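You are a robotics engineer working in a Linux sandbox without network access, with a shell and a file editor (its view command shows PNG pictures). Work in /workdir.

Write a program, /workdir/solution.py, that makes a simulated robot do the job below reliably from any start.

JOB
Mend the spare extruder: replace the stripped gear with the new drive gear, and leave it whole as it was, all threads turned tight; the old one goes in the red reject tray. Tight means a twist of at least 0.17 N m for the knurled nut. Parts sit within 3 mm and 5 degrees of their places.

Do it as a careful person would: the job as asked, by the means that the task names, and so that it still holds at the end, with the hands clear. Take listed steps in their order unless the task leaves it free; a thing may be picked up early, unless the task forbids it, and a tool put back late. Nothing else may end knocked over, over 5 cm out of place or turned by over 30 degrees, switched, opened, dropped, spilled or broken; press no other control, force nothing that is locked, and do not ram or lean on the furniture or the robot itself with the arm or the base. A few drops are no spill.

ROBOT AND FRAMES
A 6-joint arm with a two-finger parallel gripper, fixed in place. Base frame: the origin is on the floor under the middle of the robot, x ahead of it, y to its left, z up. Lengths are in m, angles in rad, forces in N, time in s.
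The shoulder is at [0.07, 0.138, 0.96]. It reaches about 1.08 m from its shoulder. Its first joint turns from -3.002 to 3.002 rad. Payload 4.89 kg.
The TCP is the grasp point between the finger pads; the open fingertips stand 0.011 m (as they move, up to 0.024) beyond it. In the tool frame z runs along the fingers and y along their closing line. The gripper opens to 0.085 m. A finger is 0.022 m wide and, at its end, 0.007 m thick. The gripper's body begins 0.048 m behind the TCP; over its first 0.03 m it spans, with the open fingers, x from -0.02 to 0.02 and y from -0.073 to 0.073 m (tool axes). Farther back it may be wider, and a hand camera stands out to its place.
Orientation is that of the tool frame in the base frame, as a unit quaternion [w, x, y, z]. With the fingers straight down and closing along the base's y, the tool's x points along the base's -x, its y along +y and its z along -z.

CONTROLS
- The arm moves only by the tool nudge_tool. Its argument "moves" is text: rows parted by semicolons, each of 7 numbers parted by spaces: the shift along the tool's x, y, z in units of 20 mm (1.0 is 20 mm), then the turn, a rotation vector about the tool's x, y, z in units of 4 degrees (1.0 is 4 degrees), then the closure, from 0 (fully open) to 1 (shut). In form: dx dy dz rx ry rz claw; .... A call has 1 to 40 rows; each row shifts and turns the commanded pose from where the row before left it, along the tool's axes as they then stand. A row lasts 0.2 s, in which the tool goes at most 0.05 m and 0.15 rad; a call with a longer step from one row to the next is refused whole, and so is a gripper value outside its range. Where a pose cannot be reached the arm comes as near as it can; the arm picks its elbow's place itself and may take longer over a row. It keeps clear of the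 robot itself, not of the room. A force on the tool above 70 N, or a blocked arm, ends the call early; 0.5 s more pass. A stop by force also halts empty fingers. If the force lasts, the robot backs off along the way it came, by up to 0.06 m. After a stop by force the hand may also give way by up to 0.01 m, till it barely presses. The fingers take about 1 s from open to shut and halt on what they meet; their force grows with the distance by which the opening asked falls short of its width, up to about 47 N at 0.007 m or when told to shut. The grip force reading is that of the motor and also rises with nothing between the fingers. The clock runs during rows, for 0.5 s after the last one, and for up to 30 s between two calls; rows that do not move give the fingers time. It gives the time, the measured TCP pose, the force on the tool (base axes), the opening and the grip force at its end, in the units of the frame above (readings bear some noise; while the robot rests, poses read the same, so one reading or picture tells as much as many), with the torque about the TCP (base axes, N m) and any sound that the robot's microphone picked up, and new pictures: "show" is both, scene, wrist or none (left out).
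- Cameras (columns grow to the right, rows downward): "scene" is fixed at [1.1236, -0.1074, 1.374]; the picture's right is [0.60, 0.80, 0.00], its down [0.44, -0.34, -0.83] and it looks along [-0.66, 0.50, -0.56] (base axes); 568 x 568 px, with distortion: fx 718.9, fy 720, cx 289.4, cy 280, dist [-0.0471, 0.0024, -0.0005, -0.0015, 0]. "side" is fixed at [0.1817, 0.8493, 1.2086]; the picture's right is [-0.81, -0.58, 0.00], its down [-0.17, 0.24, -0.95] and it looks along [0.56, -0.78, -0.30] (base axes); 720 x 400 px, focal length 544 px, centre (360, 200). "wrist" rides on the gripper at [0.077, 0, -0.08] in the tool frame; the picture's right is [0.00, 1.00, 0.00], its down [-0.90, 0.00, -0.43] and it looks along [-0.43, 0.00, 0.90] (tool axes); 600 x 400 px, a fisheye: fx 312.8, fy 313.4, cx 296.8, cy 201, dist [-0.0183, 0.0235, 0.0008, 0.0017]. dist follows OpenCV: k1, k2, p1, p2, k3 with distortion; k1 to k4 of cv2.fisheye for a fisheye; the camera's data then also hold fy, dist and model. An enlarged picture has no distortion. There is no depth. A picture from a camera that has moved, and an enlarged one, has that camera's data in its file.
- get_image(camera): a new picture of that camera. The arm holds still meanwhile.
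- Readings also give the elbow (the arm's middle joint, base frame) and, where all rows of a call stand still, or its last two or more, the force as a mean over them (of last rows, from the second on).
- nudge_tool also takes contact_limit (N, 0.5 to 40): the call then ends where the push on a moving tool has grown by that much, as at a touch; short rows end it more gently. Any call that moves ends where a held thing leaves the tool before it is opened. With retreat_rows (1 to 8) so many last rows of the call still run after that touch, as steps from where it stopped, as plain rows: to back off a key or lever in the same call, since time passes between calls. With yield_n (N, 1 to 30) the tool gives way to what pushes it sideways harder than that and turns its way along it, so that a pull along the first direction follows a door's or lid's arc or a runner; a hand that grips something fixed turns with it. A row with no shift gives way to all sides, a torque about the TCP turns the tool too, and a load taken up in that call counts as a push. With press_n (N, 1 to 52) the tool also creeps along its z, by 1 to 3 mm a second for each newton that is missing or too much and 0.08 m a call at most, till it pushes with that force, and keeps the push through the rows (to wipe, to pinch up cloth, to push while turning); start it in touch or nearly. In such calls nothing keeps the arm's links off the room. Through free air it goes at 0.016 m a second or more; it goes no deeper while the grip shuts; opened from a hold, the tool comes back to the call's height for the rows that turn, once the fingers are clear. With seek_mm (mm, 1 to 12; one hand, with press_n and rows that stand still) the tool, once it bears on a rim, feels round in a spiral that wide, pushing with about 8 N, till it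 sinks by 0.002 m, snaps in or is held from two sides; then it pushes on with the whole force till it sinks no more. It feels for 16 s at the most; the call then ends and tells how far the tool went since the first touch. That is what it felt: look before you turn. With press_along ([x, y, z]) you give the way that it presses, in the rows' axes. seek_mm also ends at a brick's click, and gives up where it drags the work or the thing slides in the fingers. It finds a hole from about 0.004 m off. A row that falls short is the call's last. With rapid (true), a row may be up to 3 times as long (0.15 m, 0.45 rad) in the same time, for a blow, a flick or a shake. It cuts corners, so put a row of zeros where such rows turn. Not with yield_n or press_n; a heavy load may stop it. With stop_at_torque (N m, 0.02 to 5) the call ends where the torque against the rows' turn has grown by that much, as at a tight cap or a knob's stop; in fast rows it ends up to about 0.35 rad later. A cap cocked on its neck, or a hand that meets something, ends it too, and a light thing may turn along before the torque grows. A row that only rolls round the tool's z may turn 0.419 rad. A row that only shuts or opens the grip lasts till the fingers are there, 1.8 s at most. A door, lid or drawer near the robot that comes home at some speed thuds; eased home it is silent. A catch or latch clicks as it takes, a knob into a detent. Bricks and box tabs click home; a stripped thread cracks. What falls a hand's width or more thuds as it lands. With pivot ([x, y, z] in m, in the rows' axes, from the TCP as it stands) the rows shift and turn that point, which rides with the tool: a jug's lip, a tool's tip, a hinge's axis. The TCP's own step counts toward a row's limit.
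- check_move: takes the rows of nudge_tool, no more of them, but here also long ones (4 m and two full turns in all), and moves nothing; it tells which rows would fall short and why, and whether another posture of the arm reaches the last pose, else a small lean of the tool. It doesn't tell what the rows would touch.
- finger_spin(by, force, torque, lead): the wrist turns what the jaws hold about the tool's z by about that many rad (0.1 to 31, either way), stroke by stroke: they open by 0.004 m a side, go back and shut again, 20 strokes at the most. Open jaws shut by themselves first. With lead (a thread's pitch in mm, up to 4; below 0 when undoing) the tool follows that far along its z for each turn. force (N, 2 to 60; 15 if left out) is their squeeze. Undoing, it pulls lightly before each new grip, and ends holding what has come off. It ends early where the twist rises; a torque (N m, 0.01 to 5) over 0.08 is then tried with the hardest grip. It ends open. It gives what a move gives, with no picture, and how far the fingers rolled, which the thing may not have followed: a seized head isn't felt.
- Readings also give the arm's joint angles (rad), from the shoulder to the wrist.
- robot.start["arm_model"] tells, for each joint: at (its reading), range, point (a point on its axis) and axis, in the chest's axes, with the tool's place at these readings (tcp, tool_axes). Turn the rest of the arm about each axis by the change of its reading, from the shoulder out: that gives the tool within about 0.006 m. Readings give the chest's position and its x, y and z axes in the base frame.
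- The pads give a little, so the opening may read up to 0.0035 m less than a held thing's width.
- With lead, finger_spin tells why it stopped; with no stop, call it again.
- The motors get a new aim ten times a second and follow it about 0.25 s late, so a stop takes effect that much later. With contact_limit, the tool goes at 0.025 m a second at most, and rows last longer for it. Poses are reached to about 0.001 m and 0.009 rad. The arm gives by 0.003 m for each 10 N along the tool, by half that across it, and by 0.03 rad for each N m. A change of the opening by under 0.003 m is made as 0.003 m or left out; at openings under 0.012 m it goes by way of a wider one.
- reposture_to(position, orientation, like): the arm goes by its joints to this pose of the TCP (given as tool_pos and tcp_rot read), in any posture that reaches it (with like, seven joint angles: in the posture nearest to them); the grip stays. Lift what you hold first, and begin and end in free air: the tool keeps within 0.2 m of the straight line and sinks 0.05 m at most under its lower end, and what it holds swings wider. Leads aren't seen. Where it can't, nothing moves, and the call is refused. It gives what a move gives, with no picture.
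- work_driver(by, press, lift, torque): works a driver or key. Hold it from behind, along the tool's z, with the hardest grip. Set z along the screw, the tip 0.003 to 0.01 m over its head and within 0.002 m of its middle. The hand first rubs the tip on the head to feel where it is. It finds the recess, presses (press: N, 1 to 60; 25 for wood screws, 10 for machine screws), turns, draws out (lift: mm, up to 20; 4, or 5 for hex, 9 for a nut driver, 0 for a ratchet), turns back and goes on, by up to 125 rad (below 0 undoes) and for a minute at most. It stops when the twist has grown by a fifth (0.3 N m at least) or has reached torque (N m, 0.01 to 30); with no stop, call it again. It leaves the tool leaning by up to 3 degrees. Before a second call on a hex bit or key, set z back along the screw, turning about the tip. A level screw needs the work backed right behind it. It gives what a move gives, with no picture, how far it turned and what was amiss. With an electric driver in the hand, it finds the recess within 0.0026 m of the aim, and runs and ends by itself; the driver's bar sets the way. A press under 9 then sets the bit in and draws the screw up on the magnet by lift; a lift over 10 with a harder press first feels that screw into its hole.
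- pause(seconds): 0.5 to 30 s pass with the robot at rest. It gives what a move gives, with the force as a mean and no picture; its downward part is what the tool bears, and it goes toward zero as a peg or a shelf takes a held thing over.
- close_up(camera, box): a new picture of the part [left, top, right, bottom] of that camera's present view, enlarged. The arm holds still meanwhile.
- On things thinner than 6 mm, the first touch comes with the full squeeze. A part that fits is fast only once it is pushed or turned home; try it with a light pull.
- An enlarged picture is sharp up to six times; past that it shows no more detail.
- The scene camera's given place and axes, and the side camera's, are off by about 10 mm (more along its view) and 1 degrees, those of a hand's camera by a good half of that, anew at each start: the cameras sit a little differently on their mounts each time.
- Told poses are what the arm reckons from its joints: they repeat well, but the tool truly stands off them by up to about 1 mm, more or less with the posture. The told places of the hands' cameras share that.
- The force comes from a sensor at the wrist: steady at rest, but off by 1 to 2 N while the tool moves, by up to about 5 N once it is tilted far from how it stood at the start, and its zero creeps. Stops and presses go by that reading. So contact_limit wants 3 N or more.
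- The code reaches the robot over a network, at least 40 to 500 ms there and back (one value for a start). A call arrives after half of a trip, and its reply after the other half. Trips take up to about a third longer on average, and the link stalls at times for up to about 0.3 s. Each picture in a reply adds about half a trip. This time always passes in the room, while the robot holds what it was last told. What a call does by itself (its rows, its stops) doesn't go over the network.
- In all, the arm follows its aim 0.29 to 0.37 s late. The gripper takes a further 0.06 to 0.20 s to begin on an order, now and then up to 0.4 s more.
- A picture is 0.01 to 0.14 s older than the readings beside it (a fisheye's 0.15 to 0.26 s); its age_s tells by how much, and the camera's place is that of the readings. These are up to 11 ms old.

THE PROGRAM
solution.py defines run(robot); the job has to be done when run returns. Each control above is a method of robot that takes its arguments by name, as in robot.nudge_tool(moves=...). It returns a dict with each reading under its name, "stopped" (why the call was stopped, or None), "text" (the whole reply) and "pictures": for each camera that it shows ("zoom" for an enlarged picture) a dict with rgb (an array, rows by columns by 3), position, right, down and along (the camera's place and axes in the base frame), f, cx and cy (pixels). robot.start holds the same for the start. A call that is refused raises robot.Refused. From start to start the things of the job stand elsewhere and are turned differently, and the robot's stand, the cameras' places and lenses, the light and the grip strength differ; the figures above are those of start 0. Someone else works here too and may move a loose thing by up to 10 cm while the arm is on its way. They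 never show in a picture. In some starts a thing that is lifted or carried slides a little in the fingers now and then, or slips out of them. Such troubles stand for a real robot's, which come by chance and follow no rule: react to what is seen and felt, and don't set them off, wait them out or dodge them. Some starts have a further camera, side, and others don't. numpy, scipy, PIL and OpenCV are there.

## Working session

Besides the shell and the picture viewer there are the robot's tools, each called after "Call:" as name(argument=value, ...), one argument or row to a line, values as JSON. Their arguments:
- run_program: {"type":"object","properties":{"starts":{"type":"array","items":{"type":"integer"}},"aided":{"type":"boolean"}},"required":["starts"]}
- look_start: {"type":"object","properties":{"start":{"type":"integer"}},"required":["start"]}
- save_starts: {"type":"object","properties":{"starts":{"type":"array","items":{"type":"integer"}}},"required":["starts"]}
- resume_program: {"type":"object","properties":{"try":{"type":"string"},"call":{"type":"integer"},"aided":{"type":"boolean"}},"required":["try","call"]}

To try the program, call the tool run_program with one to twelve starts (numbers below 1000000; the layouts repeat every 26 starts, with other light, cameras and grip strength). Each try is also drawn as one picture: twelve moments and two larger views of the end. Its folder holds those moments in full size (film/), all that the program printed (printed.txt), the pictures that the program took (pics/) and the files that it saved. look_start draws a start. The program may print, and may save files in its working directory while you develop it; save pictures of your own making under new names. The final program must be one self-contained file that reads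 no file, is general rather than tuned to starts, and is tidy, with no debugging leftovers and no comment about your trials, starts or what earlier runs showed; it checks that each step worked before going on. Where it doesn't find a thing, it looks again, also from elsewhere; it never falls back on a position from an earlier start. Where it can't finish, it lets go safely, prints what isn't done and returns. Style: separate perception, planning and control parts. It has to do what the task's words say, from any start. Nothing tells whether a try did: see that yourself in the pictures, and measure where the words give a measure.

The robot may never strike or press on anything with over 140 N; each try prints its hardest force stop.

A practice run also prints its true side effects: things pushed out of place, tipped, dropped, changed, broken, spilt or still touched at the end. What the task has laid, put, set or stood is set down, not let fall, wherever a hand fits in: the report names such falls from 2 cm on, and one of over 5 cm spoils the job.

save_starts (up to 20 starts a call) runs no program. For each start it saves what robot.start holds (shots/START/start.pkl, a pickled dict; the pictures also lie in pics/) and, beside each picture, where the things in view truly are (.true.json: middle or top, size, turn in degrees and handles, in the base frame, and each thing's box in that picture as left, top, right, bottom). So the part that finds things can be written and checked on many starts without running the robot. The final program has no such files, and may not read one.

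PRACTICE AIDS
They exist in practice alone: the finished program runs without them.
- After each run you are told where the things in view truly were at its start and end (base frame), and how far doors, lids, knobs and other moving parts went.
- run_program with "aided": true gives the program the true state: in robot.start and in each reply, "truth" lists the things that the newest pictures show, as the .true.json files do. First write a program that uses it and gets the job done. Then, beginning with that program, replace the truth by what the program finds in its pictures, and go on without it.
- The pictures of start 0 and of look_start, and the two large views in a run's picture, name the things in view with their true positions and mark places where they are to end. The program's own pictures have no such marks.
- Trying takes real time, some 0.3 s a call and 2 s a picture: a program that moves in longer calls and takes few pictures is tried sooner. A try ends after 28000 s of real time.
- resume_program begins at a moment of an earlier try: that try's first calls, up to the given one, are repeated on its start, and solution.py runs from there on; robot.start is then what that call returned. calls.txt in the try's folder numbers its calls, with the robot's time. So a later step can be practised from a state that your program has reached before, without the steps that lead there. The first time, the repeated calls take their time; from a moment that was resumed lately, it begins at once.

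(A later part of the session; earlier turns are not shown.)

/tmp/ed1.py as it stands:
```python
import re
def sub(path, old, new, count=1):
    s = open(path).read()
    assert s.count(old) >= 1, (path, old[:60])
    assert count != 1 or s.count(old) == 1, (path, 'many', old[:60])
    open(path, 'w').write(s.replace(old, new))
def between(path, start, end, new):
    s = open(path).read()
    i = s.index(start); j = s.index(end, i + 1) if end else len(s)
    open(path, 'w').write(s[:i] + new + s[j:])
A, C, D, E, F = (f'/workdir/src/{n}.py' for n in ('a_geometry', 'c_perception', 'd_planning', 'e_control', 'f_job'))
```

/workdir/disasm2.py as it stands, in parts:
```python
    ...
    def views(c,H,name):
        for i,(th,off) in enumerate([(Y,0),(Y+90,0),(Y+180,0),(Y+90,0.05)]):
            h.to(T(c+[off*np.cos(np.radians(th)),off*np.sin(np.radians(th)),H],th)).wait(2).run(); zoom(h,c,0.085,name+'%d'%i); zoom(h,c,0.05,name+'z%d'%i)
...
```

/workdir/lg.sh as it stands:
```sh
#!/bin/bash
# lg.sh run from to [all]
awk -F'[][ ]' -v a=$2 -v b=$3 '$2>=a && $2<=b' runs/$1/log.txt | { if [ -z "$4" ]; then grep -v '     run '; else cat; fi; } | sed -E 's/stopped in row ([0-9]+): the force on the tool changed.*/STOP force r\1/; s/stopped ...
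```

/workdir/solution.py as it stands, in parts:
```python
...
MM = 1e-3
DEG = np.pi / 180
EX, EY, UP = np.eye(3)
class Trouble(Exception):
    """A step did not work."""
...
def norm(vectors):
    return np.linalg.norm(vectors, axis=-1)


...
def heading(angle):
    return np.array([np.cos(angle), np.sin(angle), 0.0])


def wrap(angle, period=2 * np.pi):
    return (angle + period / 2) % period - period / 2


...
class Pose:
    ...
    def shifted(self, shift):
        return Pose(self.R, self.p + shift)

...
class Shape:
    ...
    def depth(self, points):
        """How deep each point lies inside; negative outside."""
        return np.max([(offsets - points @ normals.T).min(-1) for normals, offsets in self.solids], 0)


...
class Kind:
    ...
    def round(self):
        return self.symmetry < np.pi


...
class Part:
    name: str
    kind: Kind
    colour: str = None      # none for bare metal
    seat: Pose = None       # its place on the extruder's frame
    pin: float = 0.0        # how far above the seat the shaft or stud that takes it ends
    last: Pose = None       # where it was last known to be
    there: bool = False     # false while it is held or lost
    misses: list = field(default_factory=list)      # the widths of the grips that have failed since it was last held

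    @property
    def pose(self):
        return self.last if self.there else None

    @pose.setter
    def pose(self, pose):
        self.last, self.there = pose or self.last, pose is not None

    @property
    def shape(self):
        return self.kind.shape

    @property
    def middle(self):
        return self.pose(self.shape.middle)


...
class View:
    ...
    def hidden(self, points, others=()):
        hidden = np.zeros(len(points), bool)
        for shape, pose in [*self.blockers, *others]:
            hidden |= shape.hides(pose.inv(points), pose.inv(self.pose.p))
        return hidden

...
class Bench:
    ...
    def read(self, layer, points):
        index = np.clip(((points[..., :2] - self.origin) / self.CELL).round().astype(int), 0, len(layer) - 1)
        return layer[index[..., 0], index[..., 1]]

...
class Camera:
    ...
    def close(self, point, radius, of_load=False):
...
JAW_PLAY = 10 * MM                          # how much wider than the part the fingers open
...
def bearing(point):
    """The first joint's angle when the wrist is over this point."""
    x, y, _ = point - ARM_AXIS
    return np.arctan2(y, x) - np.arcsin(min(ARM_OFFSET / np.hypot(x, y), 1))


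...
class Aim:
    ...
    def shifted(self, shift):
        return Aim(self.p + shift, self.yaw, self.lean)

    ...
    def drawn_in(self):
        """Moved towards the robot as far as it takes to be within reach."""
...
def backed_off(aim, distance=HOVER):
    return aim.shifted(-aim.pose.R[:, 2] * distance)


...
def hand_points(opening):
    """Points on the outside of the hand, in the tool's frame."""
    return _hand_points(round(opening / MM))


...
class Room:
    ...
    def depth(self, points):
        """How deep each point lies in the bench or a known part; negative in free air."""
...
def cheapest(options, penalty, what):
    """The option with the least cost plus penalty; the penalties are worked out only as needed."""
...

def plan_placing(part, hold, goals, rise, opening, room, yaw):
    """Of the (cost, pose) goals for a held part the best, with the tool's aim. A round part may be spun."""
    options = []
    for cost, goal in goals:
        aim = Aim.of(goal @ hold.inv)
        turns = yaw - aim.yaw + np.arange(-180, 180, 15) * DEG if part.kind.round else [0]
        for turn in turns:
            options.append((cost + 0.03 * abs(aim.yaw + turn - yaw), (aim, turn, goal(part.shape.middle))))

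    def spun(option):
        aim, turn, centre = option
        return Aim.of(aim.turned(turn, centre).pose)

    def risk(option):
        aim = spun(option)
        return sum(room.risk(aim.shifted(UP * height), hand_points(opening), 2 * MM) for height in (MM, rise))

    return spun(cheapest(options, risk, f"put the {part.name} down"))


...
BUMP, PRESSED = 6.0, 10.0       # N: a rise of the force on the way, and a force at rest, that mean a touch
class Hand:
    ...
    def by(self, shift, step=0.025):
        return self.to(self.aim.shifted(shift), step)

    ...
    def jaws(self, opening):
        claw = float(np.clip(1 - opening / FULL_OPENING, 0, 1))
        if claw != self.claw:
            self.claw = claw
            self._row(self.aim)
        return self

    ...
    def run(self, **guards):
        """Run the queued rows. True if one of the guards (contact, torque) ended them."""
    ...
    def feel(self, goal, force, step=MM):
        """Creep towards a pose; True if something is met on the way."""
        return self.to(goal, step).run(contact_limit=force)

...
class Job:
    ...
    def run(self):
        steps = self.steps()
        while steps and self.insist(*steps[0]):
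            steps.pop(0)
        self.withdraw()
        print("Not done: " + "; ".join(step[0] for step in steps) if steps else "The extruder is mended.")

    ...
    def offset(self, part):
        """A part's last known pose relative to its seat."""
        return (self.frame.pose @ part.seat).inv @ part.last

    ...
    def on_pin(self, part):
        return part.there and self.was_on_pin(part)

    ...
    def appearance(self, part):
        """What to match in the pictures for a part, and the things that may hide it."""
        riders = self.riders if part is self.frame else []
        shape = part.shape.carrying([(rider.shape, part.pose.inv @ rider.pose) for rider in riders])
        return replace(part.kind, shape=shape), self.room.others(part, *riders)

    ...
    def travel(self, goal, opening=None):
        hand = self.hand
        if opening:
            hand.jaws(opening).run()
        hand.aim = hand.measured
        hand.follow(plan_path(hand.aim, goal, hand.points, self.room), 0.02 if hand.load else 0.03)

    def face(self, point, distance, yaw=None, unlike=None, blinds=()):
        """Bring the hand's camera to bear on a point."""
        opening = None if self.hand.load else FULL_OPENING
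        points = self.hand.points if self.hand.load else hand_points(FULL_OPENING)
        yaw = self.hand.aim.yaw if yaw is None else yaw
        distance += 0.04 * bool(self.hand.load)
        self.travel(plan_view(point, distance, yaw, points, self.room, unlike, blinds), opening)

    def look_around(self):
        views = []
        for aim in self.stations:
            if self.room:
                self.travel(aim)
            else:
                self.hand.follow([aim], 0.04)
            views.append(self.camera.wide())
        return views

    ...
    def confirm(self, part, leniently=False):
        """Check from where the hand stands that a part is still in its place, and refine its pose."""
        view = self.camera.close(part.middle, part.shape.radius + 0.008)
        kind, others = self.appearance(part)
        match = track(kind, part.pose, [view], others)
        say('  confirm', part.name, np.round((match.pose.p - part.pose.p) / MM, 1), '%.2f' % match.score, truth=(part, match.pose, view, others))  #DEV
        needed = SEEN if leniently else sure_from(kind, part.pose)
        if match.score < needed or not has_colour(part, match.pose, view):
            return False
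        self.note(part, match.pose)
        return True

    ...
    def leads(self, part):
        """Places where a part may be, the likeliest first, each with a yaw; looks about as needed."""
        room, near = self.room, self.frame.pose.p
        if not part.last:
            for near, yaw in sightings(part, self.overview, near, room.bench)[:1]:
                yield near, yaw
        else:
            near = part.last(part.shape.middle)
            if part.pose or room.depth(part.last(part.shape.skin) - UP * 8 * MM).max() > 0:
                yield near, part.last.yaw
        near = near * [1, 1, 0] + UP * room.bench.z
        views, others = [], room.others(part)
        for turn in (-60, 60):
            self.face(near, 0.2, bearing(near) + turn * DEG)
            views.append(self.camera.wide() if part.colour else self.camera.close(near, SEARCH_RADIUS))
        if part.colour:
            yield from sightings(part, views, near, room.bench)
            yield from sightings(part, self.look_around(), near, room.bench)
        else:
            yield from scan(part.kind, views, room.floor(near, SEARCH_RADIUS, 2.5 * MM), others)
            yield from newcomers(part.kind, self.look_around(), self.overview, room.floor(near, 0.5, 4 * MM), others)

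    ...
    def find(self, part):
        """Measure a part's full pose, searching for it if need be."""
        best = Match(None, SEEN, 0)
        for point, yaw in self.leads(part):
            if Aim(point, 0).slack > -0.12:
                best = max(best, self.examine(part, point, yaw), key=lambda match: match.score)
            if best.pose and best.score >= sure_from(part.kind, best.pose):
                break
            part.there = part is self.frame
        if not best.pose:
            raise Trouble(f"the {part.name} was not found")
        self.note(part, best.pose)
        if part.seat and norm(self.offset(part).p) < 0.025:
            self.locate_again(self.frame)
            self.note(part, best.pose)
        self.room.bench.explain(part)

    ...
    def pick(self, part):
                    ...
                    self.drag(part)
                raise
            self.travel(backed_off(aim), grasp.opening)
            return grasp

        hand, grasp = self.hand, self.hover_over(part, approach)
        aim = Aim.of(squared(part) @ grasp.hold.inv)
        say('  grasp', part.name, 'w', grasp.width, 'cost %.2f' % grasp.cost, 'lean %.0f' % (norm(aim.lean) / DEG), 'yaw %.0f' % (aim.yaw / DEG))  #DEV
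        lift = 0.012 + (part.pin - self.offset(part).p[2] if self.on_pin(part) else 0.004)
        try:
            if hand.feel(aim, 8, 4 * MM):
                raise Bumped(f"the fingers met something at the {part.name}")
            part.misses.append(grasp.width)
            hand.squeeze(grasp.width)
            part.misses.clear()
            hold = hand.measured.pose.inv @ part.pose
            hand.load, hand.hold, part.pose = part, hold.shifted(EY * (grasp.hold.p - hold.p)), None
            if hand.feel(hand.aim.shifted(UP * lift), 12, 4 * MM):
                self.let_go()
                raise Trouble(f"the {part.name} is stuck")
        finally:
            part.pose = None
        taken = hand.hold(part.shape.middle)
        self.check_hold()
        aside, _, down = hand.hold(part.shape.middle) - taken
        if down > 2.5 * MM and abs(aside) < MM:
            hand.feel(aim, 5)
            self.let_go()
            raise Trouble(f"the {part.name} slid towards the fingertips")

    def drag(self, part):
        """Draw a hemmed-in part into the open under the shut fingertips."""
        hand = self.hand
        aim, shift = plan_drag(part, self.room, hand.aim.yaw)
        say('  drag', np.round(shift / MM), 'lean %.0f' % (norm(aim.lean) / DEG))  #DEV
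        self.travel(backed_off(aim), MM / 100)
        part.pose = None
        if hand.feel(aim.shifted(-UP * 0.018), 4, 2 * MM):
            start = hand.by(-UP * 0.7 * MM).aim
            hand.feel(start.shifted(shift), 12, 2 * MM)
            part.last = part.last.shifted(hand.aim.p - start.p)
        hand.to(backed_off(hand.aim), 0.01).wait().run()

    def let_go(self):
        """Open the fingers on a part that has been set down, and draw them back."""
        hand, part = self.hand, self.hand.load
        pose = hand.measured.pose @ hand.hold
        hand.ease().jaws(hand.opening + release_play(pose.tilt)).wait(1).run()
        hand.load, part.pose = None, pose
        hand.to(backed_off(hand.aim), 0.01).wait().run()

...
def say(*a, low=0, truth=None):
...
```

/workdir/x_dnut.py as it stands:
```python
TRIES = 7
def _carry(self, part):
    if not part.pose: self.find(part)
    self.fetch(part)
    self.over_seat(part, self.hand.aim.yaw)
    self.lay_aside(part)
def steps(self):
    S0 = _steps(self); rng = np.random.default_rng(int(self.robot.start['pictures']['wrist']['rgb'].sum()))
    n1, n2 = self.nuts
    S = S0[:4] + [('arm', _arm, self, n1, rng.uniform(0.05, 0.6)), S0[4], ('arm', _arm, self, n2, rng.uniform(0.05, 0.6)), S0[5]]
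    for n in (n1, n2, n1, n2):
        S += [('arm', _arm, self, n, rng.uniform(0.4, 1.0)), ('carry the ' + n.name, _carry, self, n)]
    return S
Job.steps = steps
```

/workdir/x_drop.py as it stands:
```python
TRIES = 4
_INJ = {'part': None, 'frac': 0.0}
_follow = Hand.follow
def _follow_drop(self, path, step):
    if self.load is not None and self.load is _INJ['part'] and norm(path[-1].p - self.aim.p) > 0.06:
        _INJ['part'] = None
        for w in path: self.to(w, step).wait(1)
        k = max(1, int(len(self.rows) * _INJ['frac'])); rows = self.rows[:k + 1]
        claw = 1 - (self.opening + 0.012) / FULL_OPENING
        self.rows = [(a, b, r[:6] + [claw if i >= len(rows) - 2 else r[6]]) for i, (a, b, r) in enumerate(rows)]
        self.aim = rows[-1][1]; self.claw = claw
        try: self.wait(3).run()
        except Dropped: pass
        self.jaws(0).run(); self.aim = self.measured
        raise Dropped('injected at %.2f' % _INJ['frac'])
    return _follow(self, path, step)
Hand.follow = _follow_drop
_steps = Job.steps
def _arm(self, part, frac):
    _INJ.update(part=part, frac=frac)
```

```bash
cd /workdir && rm -rf /tmp/src_bak5 && cp -r src /tmp/src_bak5 && python3 - <<'EOF'
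exec(open('/tmp/ed1.py').read())
# 1. lift
sub(D, '''def plan_placing(part, hold''', '''def plan_lift(points, rise, room):
    """The sideways shift that draws a gripped part out from under what overhangs it, given the points that move."""
    def rubbing(shift):
        stations = [shift * t + UP * 2 * MM for t in (0.5, 1)] + [shift + UP * rise * t for t in (0.5, 1, 1.5)]
        return sum(10 * max(room.depth(points + station).max(), 0) for station in stations)

    shifts = [heading(turn) * length for turn in np.arange(0, 360, 30) * DEG for length in (0, 0.01, 0.02, 0.03)]
    return cheapest([(norm(shift), shift) for shift in shifts], rubbing, "lift the part")


def plan_placing(part, hold''')
sub(F, '''        lift = 0.012 + (part.pin - self.offset(part).p[2] if self.on_pin(part) else 0.004)
        try:''', '''        pin = part.pin - self.offset(part).p[2] if self.on_pin(part) else None
        try:''')
sub(F, '''            if hand.feel(hand.aim.shifted(UP * lift), 12, 4 * MM):
                self.let_go()
                raise Trouble(f"the {part.name} is stuck")
''', '''            if not self.lift(pin):
                self.let_go()
                raise Trouble(f"the {part.name} is stuck")
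''')
sub(F, '''    def drag(self, part):''', '''    def lift(self, pin):
        """Raise the gripped part off a pin of this length, or else off the ground; False if it is held back."""
        hand = self.hand
        if pin:
            return not hand.feel(hand.aim.shifted(UP * (pin + 0.012)), 12, 4 * MM)
        aside = plan_lift(hand.aim.pose(hand.points), 0.016, self.room)
        say('  lift aside', np.round(aside / MM))  #DEV
        hand.by(UP * 2 * MM).by(aside, 4 * MM)
        return not hand.feel(hand.aim.shifted(UP * 0.014), 7, 4 * MM)

    def drag(self, part):''')
# 2. hidden from the hover pose
sub(F, '''        """Check from where the hand stands that a part is still in its place, and refine its pose."""
        view = self.camera.close(part.middle, part.shape.radius + 0.008)
        kind, others = self.appearance(part)
''', '''        """Check from where the hand stands that a part is still in its place, and refine its pose.

        Leniently, for a part that has just been found, a faint match will do, and so will a blocked view."""
        view = self.camera.close(part.middle, part.shape.radius + 0.008)
        kind, others = self.appearance(part)
        if leniently and view.hidden(part.pose(part.shape.skin), others).mean() > 0.6:
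            return True
''')
# 3. other views at each new search
sub(A, '''    misses: list''', '''    searches: int = 0       # how many searches have failed since it was last found
    misses: list''')
sub(F, '''            self.face(near, 0.2, bearing(near) + turn * DEG)
''', '''            self.face(near, 0.2, bearing(near) + wrap((turn + 80 * part.searches) * DEG))
''')
sub(F, '''        views = []
        for _ in range(2):
            self.face(point, 0.05 + 0.4 * part.shape.radius, unlike=self.hand.aim if views else None, blinds=others)
            views.append(self.camera.close(point, part.shape.radius + 0.02))
''', '''        views, distance = [], 0.05 + 0.4 * part.shape.radius
        side = bearing(point) + wrap(110 * DEG * part.searches) if part.searches else None
        for _ in range(2):
            self.face(point, distance, side, self.hand.aim if views else None, others)
            views.append(self.camera.close(point, part.shape.radius + 0.02))
''')
sub(F, '''        if not best.pose:
            raise Trouble(f"the {part.name} was not found")
''', '''        part.searches = 0 if best.pose else part.searches + 1
        if not best.pose:
            raise Trouble(f"the {part.name} was not found")
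''')
# 4. opening
sub(F, '''        if opening:
            hand.jaws(opening).run()
        hand.aim = hand.measured
''', '''        if opening:
            if opening > hand.opening + JAW_PLAY and self.room.depth(hand.aim.pose(hand_points(opening))).max() > -3 * MM:
                hand.feel(backed_off(hand.aim).drawn_in(), BUMP, 5 * MM)
            hand.jaws(opening).run()
        hand.aim = hand.measured
''')
EOF
python3 build.py x_drop.py x_dnut.py && python3 -c "import ast;ast.parse(open('solution.py').read())" && cat build.py
```

```text
/workdir/solution.py 2327 lines
import sys,re
dev='final' not in sys.argv
s=''.join(open(f'/workdir/src/{n}.py').read() for n in('a_geometry','c_perception','d_planning','e_control','f_job'))
if dev:
    s+=open('/workdir/src/z_dev.py').read()
    for a in sys.argv[1:]:
        if a.endswith('.py'): s+='\n'+open(a).read()
else: s=''.join(l for l in s.splitlines(True) if not l.rstrip().endswith('#DEV'))
out='/workdir/lib.py' if 'lib' in sys.argv else '/workdir/solution.py'
open(out,'w').write(s); compile(s,out,'exec'); print(out,len(s.splitlines()),'lines')
```

Call:
run_program(
  starts=[133,134,136,137],
  aided=true,
)

```text
start 133: the program ran to its end; ended at 2452 s after 1231 calls; force stops 0; side effects: ex nut1 on the floor; picture: runs/043_start133/film.png
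truly, at the start (base frame, m): spare extruder middle [0.883, 0.164, 0.868], turned -52.0 degrees; motor pinion middle [0.863, 0.194, 0.889], turned -34.0 degrees; new drive gear middle [0.852, 0.334, 0.83], turned 42.0 degrees; gear cover middle [0.885, 0.166, 0.91], turned -52.0 degrees; knurled nut middle [0.848, 0.213, 0.916], turned -52.0 degrees; knurled nut middle [0.923, 0.119, 0.916], turned -52.0 degrees; stripped gear middle [0.885, 0.166, 0.89], turned -52.0 degrees; red reject tray top [0.711, 0.322, 0.824], turned -45.0 degrees
truly, at the end (base frame, m): spare extruder middle [0.888, 0.163, 0.868], turned -49.0 degrees; motor pinion middle [0.867, 0.193, 0.889], turned -31.0 degrees; new drive gear middle [0.853, 0.335, 0.831], turned 41.0 degrees; gear cover middle [0.89, 0.166, 0.91], turned -49.0 degrees; knurled nut middle [0.805, 0.268, 0.827], turned 92.0 degrees; knurled nut middle [-0.586, 1.583, 0.012], turned 2.0 degrees; stripped gear middle [0.89, 0.166, 0.89], turned -50.0 degrees; red reject tray top [0.711, 0.322, 0.824], turned -45.0 degrees; red reject tray middle [0.711, 0.322, 0.832], turned -45.0 degrees; parts board middle [0.81, 0.421, 0.829], turned -45.0 degrees; lamp head middle [1.24, 0.095, 0.977], turned to -0.0 degrees (shut 0.0, open 60.0); printer plug middle [1.073, 0.423, 0.867], turned -45.0 degrees; lamp plug middle [1.155, 0.342, 0.867], turned -45.0 degrees
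truly, parts that move: lamp head turns from 0 (shut) to 60 (open) degrees: -0 at the start, -0 to -0 on the way, -0 at the end; spray bottle trigger turns from 0 (shut) to 20 (open) degrees: -0 at the start, -0 to -0 on the way, -0 at the end
[84] While trying to take off the first knurled nut: injected at 0.31
[162] While trying to take off the second knurled nut: injected at 0.35
[241] While trying to carry the first knurled nut: injected at 0.84
[364] While trying to carry the second knurled nut: injected at 0.42
[482] While trying to carry the second knurled nut: the second knurled nut was not found
[677] While trying to carry the first knurled nut: injected at 0.61
[784] While trying to carry the second knurled nut: injected at 0.69
[873] While trying to carry the second knurled nut: the second knurled nut was not found
[960] While trying to carry the second knurled nut: the second knurled nut was not found
[1042] While trying to carry the second knurled nut: the second knurled nut was not found
[1122] While trying to carry the second knurled nut: the second knurled nut was not found
[1206] While trying to carry the second knurled nut: the second knurled nut was not found
[1225] While trying to carry the second knurled nut: stopped in row 1: the held thing left the tool; the commanded pose is now the measured one
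[1231] Not done: carry the second knurled nut

start 134: the program ran to its end; ended at 935 s after 465 calls; force stops 0; side effects: none; picture: runs/043_start134/film.png
truly, at the start (base frame, m): spare extruder middle [0.793, 0.301, 0.868], turned -34.0 degrees; motor pinion middle [0.765, 0.324, 0.889], turned -16.0 degrees; new drive gear middle [0.603, 0.446, 0.841], turned 51.0 degrees; gear cover middle [0.795, 0.304, 0.91], turned -34.0 degrees; knurled nut middle [0.745, 0.338, 0.916], turned -34.0 degrees; knurled nut middle [0.844, 0.27, 0.916], turned -34.0 degrees; stripped gear middle [0.795, 0.304, 0.89], turned -34.0 degrees; red reject tray top [0.569, 0.322, 0.824], turned -45.0 degrees; caliper slider middle [0.324, 0.863, 0.83], slid to -0.0 (shut 0.0, open 0.13); printed panel middle [0.424, 0.813, 0.83], turned -52.0 degrees; sanding block middle [0.506, 0.711, 0.835], turned 67.0 degrees; filament curl middle [0.262, 0.912, 0.827], turned -165.0 degrees
truly, at the end (base frame, m): spare extruder middle [0.792, 0.301, 0.868], turned -34.0 degrees; motor pinion middle [0.765, 0.324, 0.889], turned -16.0 degrees; new drive gear middle [0.603, 0.446, 0.841], turned 51.0 degrees; gear cover middle [0.794, 0.303, 0.91], turned -34.0 degrees; knurled nut middle [0.664, 0.249, 0.827], turned -43.0 degrees; knurled nut middle [0.755, 0.179, 0.827], turned -97.0 degrees; stripped gear middle [0.794, 0.304, 0.89], turned -34.0 degrees; red reject tray top [0.569, 0.322, 0.824], turned -45.0 degrees; red reject tray middle [0.569, 0.322, 0.832], turned -45.0 degrees; printer plug middle [0.932, 0.423, 0.867], turned -45.0 degrees; lamp head middle [1.099, 0.095, 0.977], turned to -0.0 degrees (shut 0.0, open 60.0); lamp plug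 middle [1.013, 0.342, 0.867], turned -45.0 degrees; dryer plug middle [0.851, 0.504, 0.867], turned -45.0 degrees; parts board middle [0.633, 0.455, 0.829], turned -55.0 degrees; spray bottle trigger middle [0.667, 0.596, 1.0], turned to -0.0 degrees (shut 0.0, open 20.0); alcohol spray bottle middle [0.693, 0.58, 0.932], turned -31.0 degrees
truly, parts that move: caliper slider slides from 0 (shut) to 130 (open) mm: -0 at the start, -0 to -0 on the way, -0 at the end; lamp head turns from 0 (shut) to 60 (open) degrees: -0 at the start, -0 to -0 on the way, -0 at the end; spray bottle trigger turns from 0 (shut) to 20 (open) degrees: -0 at the start, -0 to -0 on the way, -0 at the end; lamp switch turns from -12 (shut) to 12 (open) degrees: -12 at the start, -12 to -12 on the way, -12 at the end; lamp neck turns from 0 (shut) to 50 (open) degrees: -0.1 at the start, -0.1 to -0.1 on the way, -0.1 at the end
[89] While trying to take off the first knurled nut: injected at 0.24
[161] While trying to take off the second knurled nut: injected at 0.58
[208] While trying to carry the first knurled nut: injected at 0.74
[265] While trying to carry the second knurled nut: injected at 0.41
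[362] While trying to carry the first knurled nut: injected at 0.67
[416] While trying to carry the second knurled nut: injected at 0.43
[465] The extruder is mended.

start 136: the program ran to its end; ended at 1083 s after 509 calls; force stops 0; side effects: none; picture: runs/043_start136/film.png
truly, at the start (base frame, m): spare extruder middle [0.738, 0.403, 0.868], turned -37.0 degrees; motor pinion middle [0.712, 0.428, 0.889], turned -19.0 degrees; new drive gear middle [0.641, 0.306, 0.83], turned -48.0 degrees; gear cover middle [0.741, 0.406, 0.91], turned -37.0 degrees; knurled nut middle [0.693, 0.442, 0.916], turned -37.0 degrees; knurled nut middle [0.788, 0.37, 0.916], turned -37.0 degrees; stripped gear middle [0.741, 0.406, 0.89], turned -37.0 degrees; red reject tray top [0.528, 0.377, 0.824], turned -45.0 degrees; red reject tray middle [0.528, 0.377, 0.832], turned -45.0 degrees
truly, at the end (base frame, m): spare extruder middle [0.74, 0.404, 0.868], turned -36.0 degrees; motor pinion middle [0.713, 0.428, 0.889], turned -18.0 degrees; new drive gear middle [0.641, 0.306, 0.83], turned -48.0 degrees; gear cover middle [0.742, 0.407, 0.91], turned -36.0 degrees; knurled nut middle [0.519, 0.588, 0.827], turned -80.0 degrees; knurled nut middle [0.809, 0.188, 0.827], turned 58.0 degrees; stripped gear middle [0.742, 0.407, 0.89], turned -36.0 degrees; red reject tray top [0.528, 0.377, 0.824], turned -45.0 degrees; lamp head middle [1.028, 0.166, 0.977], turned to -0.0 degrees (shut 0.0, open 60.0); lamp plug middle [0.943, 0.412, 0.867], turned -45.0 degrees; lamp neck middle [1.116, 0.084, 0.986], turned to -0.1 degrees (shut 0.0, open 50.0); printer plug middle [0.861, 0.494, 0.867], turned -45.0 degrees; desk lamp middle [1.125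, 0.098, 0.882], turned -45.0 degrees; red reject tray middle [0.528, 0.377, 0.832], turned -45.0 degrees; usb stick middle [1.16, 0.467, 1.104], turned 35.0 degrees; dryer plug middle [0.78, 0.575, 0.867], turned -45.0 degrees
truly, parts that move: lamp head turns from 0 (shut) to 60 (open) degrees: -0 at the start, -0 to -0 on the way, -0 at the end; spray bottle trigger turns from 0 (shut) to 20 (open) degrees: -0 at the start, -0 to -0 on the way, -0 at the end; lamp neck turns from 0 (shut) to 50 (open) degrees: -0.1 at the start, -0.1 to -0.1 on the way, -0.1 at the end
[92] While trying to take off the first knurled nut: injected at 0.29
[161] While trying to take off the second knurled nut: injected at 0.23
[233] While trying to carry the first knurled nut: injected at 0.50
[291] While trying to carry the second knurled nut: injected at 0.74
[347] While trying to carry the first knurled nut: injected at 0.95
[399] While trying to carry the second knurled nut: injected at 0.60
[509] The extruder is mended.

start 137: the program ran to its end; ended at 2126 s after 1026 calls; force stops 0; side effects: ex nut1 on the floor; picture: runs/043_start137/film.png
truly, at the start (base frame, m): spare extruder middle [0.925, 0.097, 0.868], turned -15.0 degrees; motor pinion middle [0.891, 0.11, 0.889], turned 3.0 degrees; new drive gear middle [0.811, 0.211, 0.831], turned -140.0 degrees; gear cover middle [0.926, 0.1, 0.91], turned -15.0 degrees; knurled nut middle [0.868, 0.116, 0.916], turned -15.0 degrees; knurled nut middle [0.984, 0.085, 0.916], turned -15.0 degrees; stripped gear middle [0.926, 0.1, 0.89], turned -15.0 degrees; red reject tray top [0.64, 0.251, 0.824], turned -45.0 degrees; red reject tray middle [0.64, 0.251, 0.832], turned -45.0 degrees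; spray bottle trigger middle [0.737, 0.525, 1.0], turned to -0.0 degrees (shut 0.0, open 20.0); parts board middle [0.739, 0.35, 0.829], turned -45.0 degrees
truly, at the end (base frame, m): spare extruder middle [0.871, 0.092, 0.868], turned -15.0 degrees; motor pinion middle [0.837, 0.105, 0.889], turned 3.0 degrees; new drive gear middle [0.809, 0.207, 0.831], turned -139.0 degrees; gear cover middle [0.872, 0.095, 0.91], turned -15.0 degrees; knurled nut middle [0.735, 0.164, 0.827], turned -71.0 degrees; knurled nut middle [1.187, -0.738, 0.012], turned 97.0 degrees; stripped gear middle [0.872, 0.096, 0.89], turned -15.0 degrees; red reject tray top [0.64, 0.251, 0.824], turned -45.0 degrees; lamp head middle [1.169, 0.024, 0.977], turned to -0.0 degrees (shut 0.0, open 60.0); lamp plug middle [1.084, 0.271, 0.867], turned -45.0 degrees; lamp neck middle [1.258, -0.057, 0.986], turned to -0.1 degrees (shut 0.0, open 50.0); printer plug middle [1.003, 0.352, 0.867], turned -45.0 degrees; red reject tray middle [0.64, 0.251, 0.832], turned -45.0 degrees; lamp switch middle [1.252, -0.018, 0.857], turned to -12.0 degrees (shut -12.0, open 12.0); parts board middle [0.739, 0.35, 0.829], turned -45.0 degrees
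truly, parts that move: spray bottle trigger turns from 0 (shut) to 20 (open) degrees: -0 at the start, -0 to -0 on the way, -0 at the end; lamp head turns from 0 (shut) to 60 (open) degrees: -0 at the start, -0 to -0 on the way, -0 at the end; lamp neck turns from 0 (shut) to 50 (open) degrees: -0.1 at the start, -0.1 to -0.1 on the way, -0.1 at the end; lamp switch turns from -12 (shut) to 12 (open) degrees: -12 at the start, -12 to -12 on the way, -12 at the end
[96] While trying to take off the first knurled nut: injected at 0.13
[170] While trying to take off the second knurled nut: injected at 0.55
[255] While trying to carry the first knurled nut: injected at 0.44
[350] While trying to carry the second knurled nut: injected at 0.43
[402] While trying to carry the first knurled nut: injected at 0.84
[500] While trying to carry the second knurled nut: injected at 0.86
[588] While trying to carry the second knurled nut: the second knurled nut was not found
[674] While trying to carry the second knurled nut: the second knurled nut was not found
[760] While trying to carry the second knurled nut: the second knurled nut was not found
[851] While trying to carry the second knurled nut: the second knurled nut was not found
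[938] While trying to carry the second knurled nut: the second knurled nut was not found
[1021] While trying to carry the second knurled nut: the second knurled nut was not found
[1026] Not done: carry the second knurled nut
```

```bash
cd /workdir && ./lg.sh 043_start133 1206 1231 | grep -v ' roll '; grep -h 'lift aside' runs/043_*/log.txt | sed 's/.*lift/lift/' | sort | uniq -c; ./lg.sh 043_start133 364 600 | grep -v ' roll ' | head -70
```

```text
[1206 2393.1] find second nut [0.903 0.135 0.928] [0.902 0.1453 0.9287] tilt 98.8 0.23 true-seen [ -92.1 127.6 -100.6] tilt 0 yaw 92.0
[1206 2393.1] PRINT While trying to carry the second nut: the second knurled nut was not found 
[1213 2406.7] find extruder [0.885 0.166 0.867] [0.8847 0.1663 0.819 ] tilt 0.0 0.60 true-seen [-1.7 -2.3 0.9] tilt 0 yaw -52.0
[1224 2432.0] find second nut [0.866 0.134 0.835] [0.8357 0.1214 0.8598] tilt 97.3 0.40 true-seen [-36. 142.2 -31.9] tilt 0 yaw 92.0
[1224 2432.0] drag [ 77. -79. 0.] lean 0 
[1225 2438.7] PRINT While trying to carry the second nut: stopped in row 1: the held thing left the tool; the commanded pose is now the measured one 
[1231 2452.0] PRINT Not done: carry the second nut 
     50 lift aside [0. 0. 0.] 
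[364 809.0] PRINT While trying to carry the second nut: injected at 0.42 
[373 824.3] find extruder [0.885 0.166 0.867] [0.8845 0.166 0.819 ] tilt 0.0 0.65 true-seen [-1.5 -2. 0.9] tilt 0 yaw -52.0
[385 847.2] find second nut [0.964 0.006 0.826] [0.9644 0.0055 0.8334] tilt 178.6 0.61 true-seen [ 0.6 -0.4 0.6] tilt 180 yaw 41.0
[390 857.7] confirm second nut [ 0.3 -0.4 0. ] 0.62 true-seen [0.4 0. 0.6] tilt 180 yaw 41.0
[390 857.7] grasp second nut w 0.024 cost 1.85 lean 60 yaw -106 
[392 861.9] lift aside [0. 0. 0.] 
[394 864.0] in hand: firm [0.28 0.08 0.01] 0.55 slid [-2.08 -0.07 3.77] tip 1.4 0.58 
[394 864.0] hold second nut 0.55 true-seen [ 0.6 -0.4 0.2] tilt 180 yaw 41.0
[397 871.1] in hand: firm [-0.16 0.46 0.01] 0.52 slid [ 0.08 0.54 -0.25] tip -1.9 0.51 
[397 871.1] hold second nut 0.52 true-seen [ 0.5 -0.6 0.4] tilt 86 yaw 84.0
[399 876.0] laid second nut height 1.1 
[408 889.4] find second nut [0.945 0.028 0.832] [0.9507 0.0169 0.8237] tilt 90.4 0.17 true-seen [-3.7 4.1 8.4] tilt 90 yaw 90.0
[420 912.7] find second nut [0.95 0.028 0.826] [0.9493 0.032 0.8254] tilt 35.1 0.16 true-seen [ 0.4 -1. 0.9] tilt 90 yaw 90.0
[425 922.1] find second nut [0.917 0.111 0.915] [0.9334 0.1199 0.8929] tilt 32.3 0.22 true-seen [ 17.3 -92.2 -66.8] tilt 90 yaw 90.0
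[431 933.7] find second nut [0.932 0.133 0.886] [0.9153 0.1227 0.8809] tilt 114.6 0.17 true-seen [ 26.9 -98.9 -46. ] tilt 90 yaw 90.0
[460 989.8] find second nut [0.845 0.216 0.918] [0.8544 0.2184 0.8987] tilt 36.3 0.21 true-seen [-45.1 52. -77.4] tilt 0 yaw -64.0
[466 1000.3] find second nut [0.917 0.12 0.918] [0.9296 0.1243 0.8984] tilt 37.5 0.21 true-seen [ 20.7 -93.6 -72. ] tilt 90 yaw 90.0
[471 1009.4] find second nut [0.945 0.032 0.829] [0.9455 0.0253 0.8232] tilt 28.0 0.13 true-seen [-0.8 0.4 2.6] tilt 90 yaw 90.0
[478 1024.3] find second nut [0.805 0.256 0.829] [0.8056 0.2674 0.82 ] tilt 3.5 0.55 true-seen [0.5 0.2 0. ] tilt 0 yaw -64.0
[482 1030.1] find second nut [0.797 0.276 0.829] [0.8053 0.2682 0.8198] tilt 0.1 0.77 true-seen [ 0.5 -0.3 0.2] tilt 0 yaw -64.0
[482 1030.1] PRINT While trying to carry the second nut: the second knurled nut was not found 
[490 1043.5] find extruder [0.884 0.166 0.867] [0.8846 0.1662 0.819 ] tilt 0.0 0.66 true-seen [-1.6 -2.2 0.9] tilt 0 yaw -52.0
[497 1060.5] find second nut [0.945 0.028 0.832] [0.9517 0.0313 0.8204] tilt 19.8 0.17 true-seen [-3. -1.7 5. ] tilt 90 yaw 90.0
[508 1082.8] find second nut [0.95 0.031 0.826] [0.9518 0.0345 0.8242] tilt 41.3 0.16 true-seen [-3.1 -2.2 2.5] tilt 90 yaw 90.0
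[513 1092.6] find second nut [0.922 0.111 0.915] [0.9247 0.1234 0.8972] tilt 20.2 0.21 true-seen [ 23.1 -93.2 -71.8] tilt 90 yaw 90.0
[518 1105.0] find second nut [0.927 0.138 0.886] [0.9152 0.1261 0.8726] tilt 0.0 0.00 true-seen [ 31.6 -98.1 -47.6] tilt 90 yaw 90.0
[547 1159.1] find second nut [0.945 0.032 0.829] [0.9386 0.0283 0.8316] tilt 88.1 0.38 true-seen [ 1.4 -0.5 0.1] tilt 90 yaw 90.0
[551 1169.2] confirm second nut [0.4 0.3 0. ] 0.36 true-seen [ 1. -0.9 0.1] tilt 90 yaw 90.0
[558 1179.3] find second nut [0.946 0.028 0.832] [0.9585 0.0324 0.8307] tilt 94.1 0.19 true-seen [-4.5 -3.5 1.8] tilt 90 yaw 90.0
[570 1202.9] find second nut [0.948 0.028 0.826] [0.9386 0.0286 0.8317] tilt 89.5 0.28 true-seen [ 1.4 -0.7 0.3] tilt 90 yaw 90.0
[576 1215.8] find second nut [0.918 0.111 0.915] [0.9249 0.116 0.8975] tilt 89.9 0.24 true-seen [ 16.8 -92.4 -65.5] tilt 90 yaw 90.0
[583 1229.0] find second nut [0.931 0.133 0.886] [0.9184 0.1215 0.8908] tilt 0.0 0.00 true-seen [ 28.4 -93.5 -65.8] tilt 90 yaw 90.0
```

```bash
cd /workdir && python3 build.py
```

```text
/workdir/solution.py 2291 lines
```

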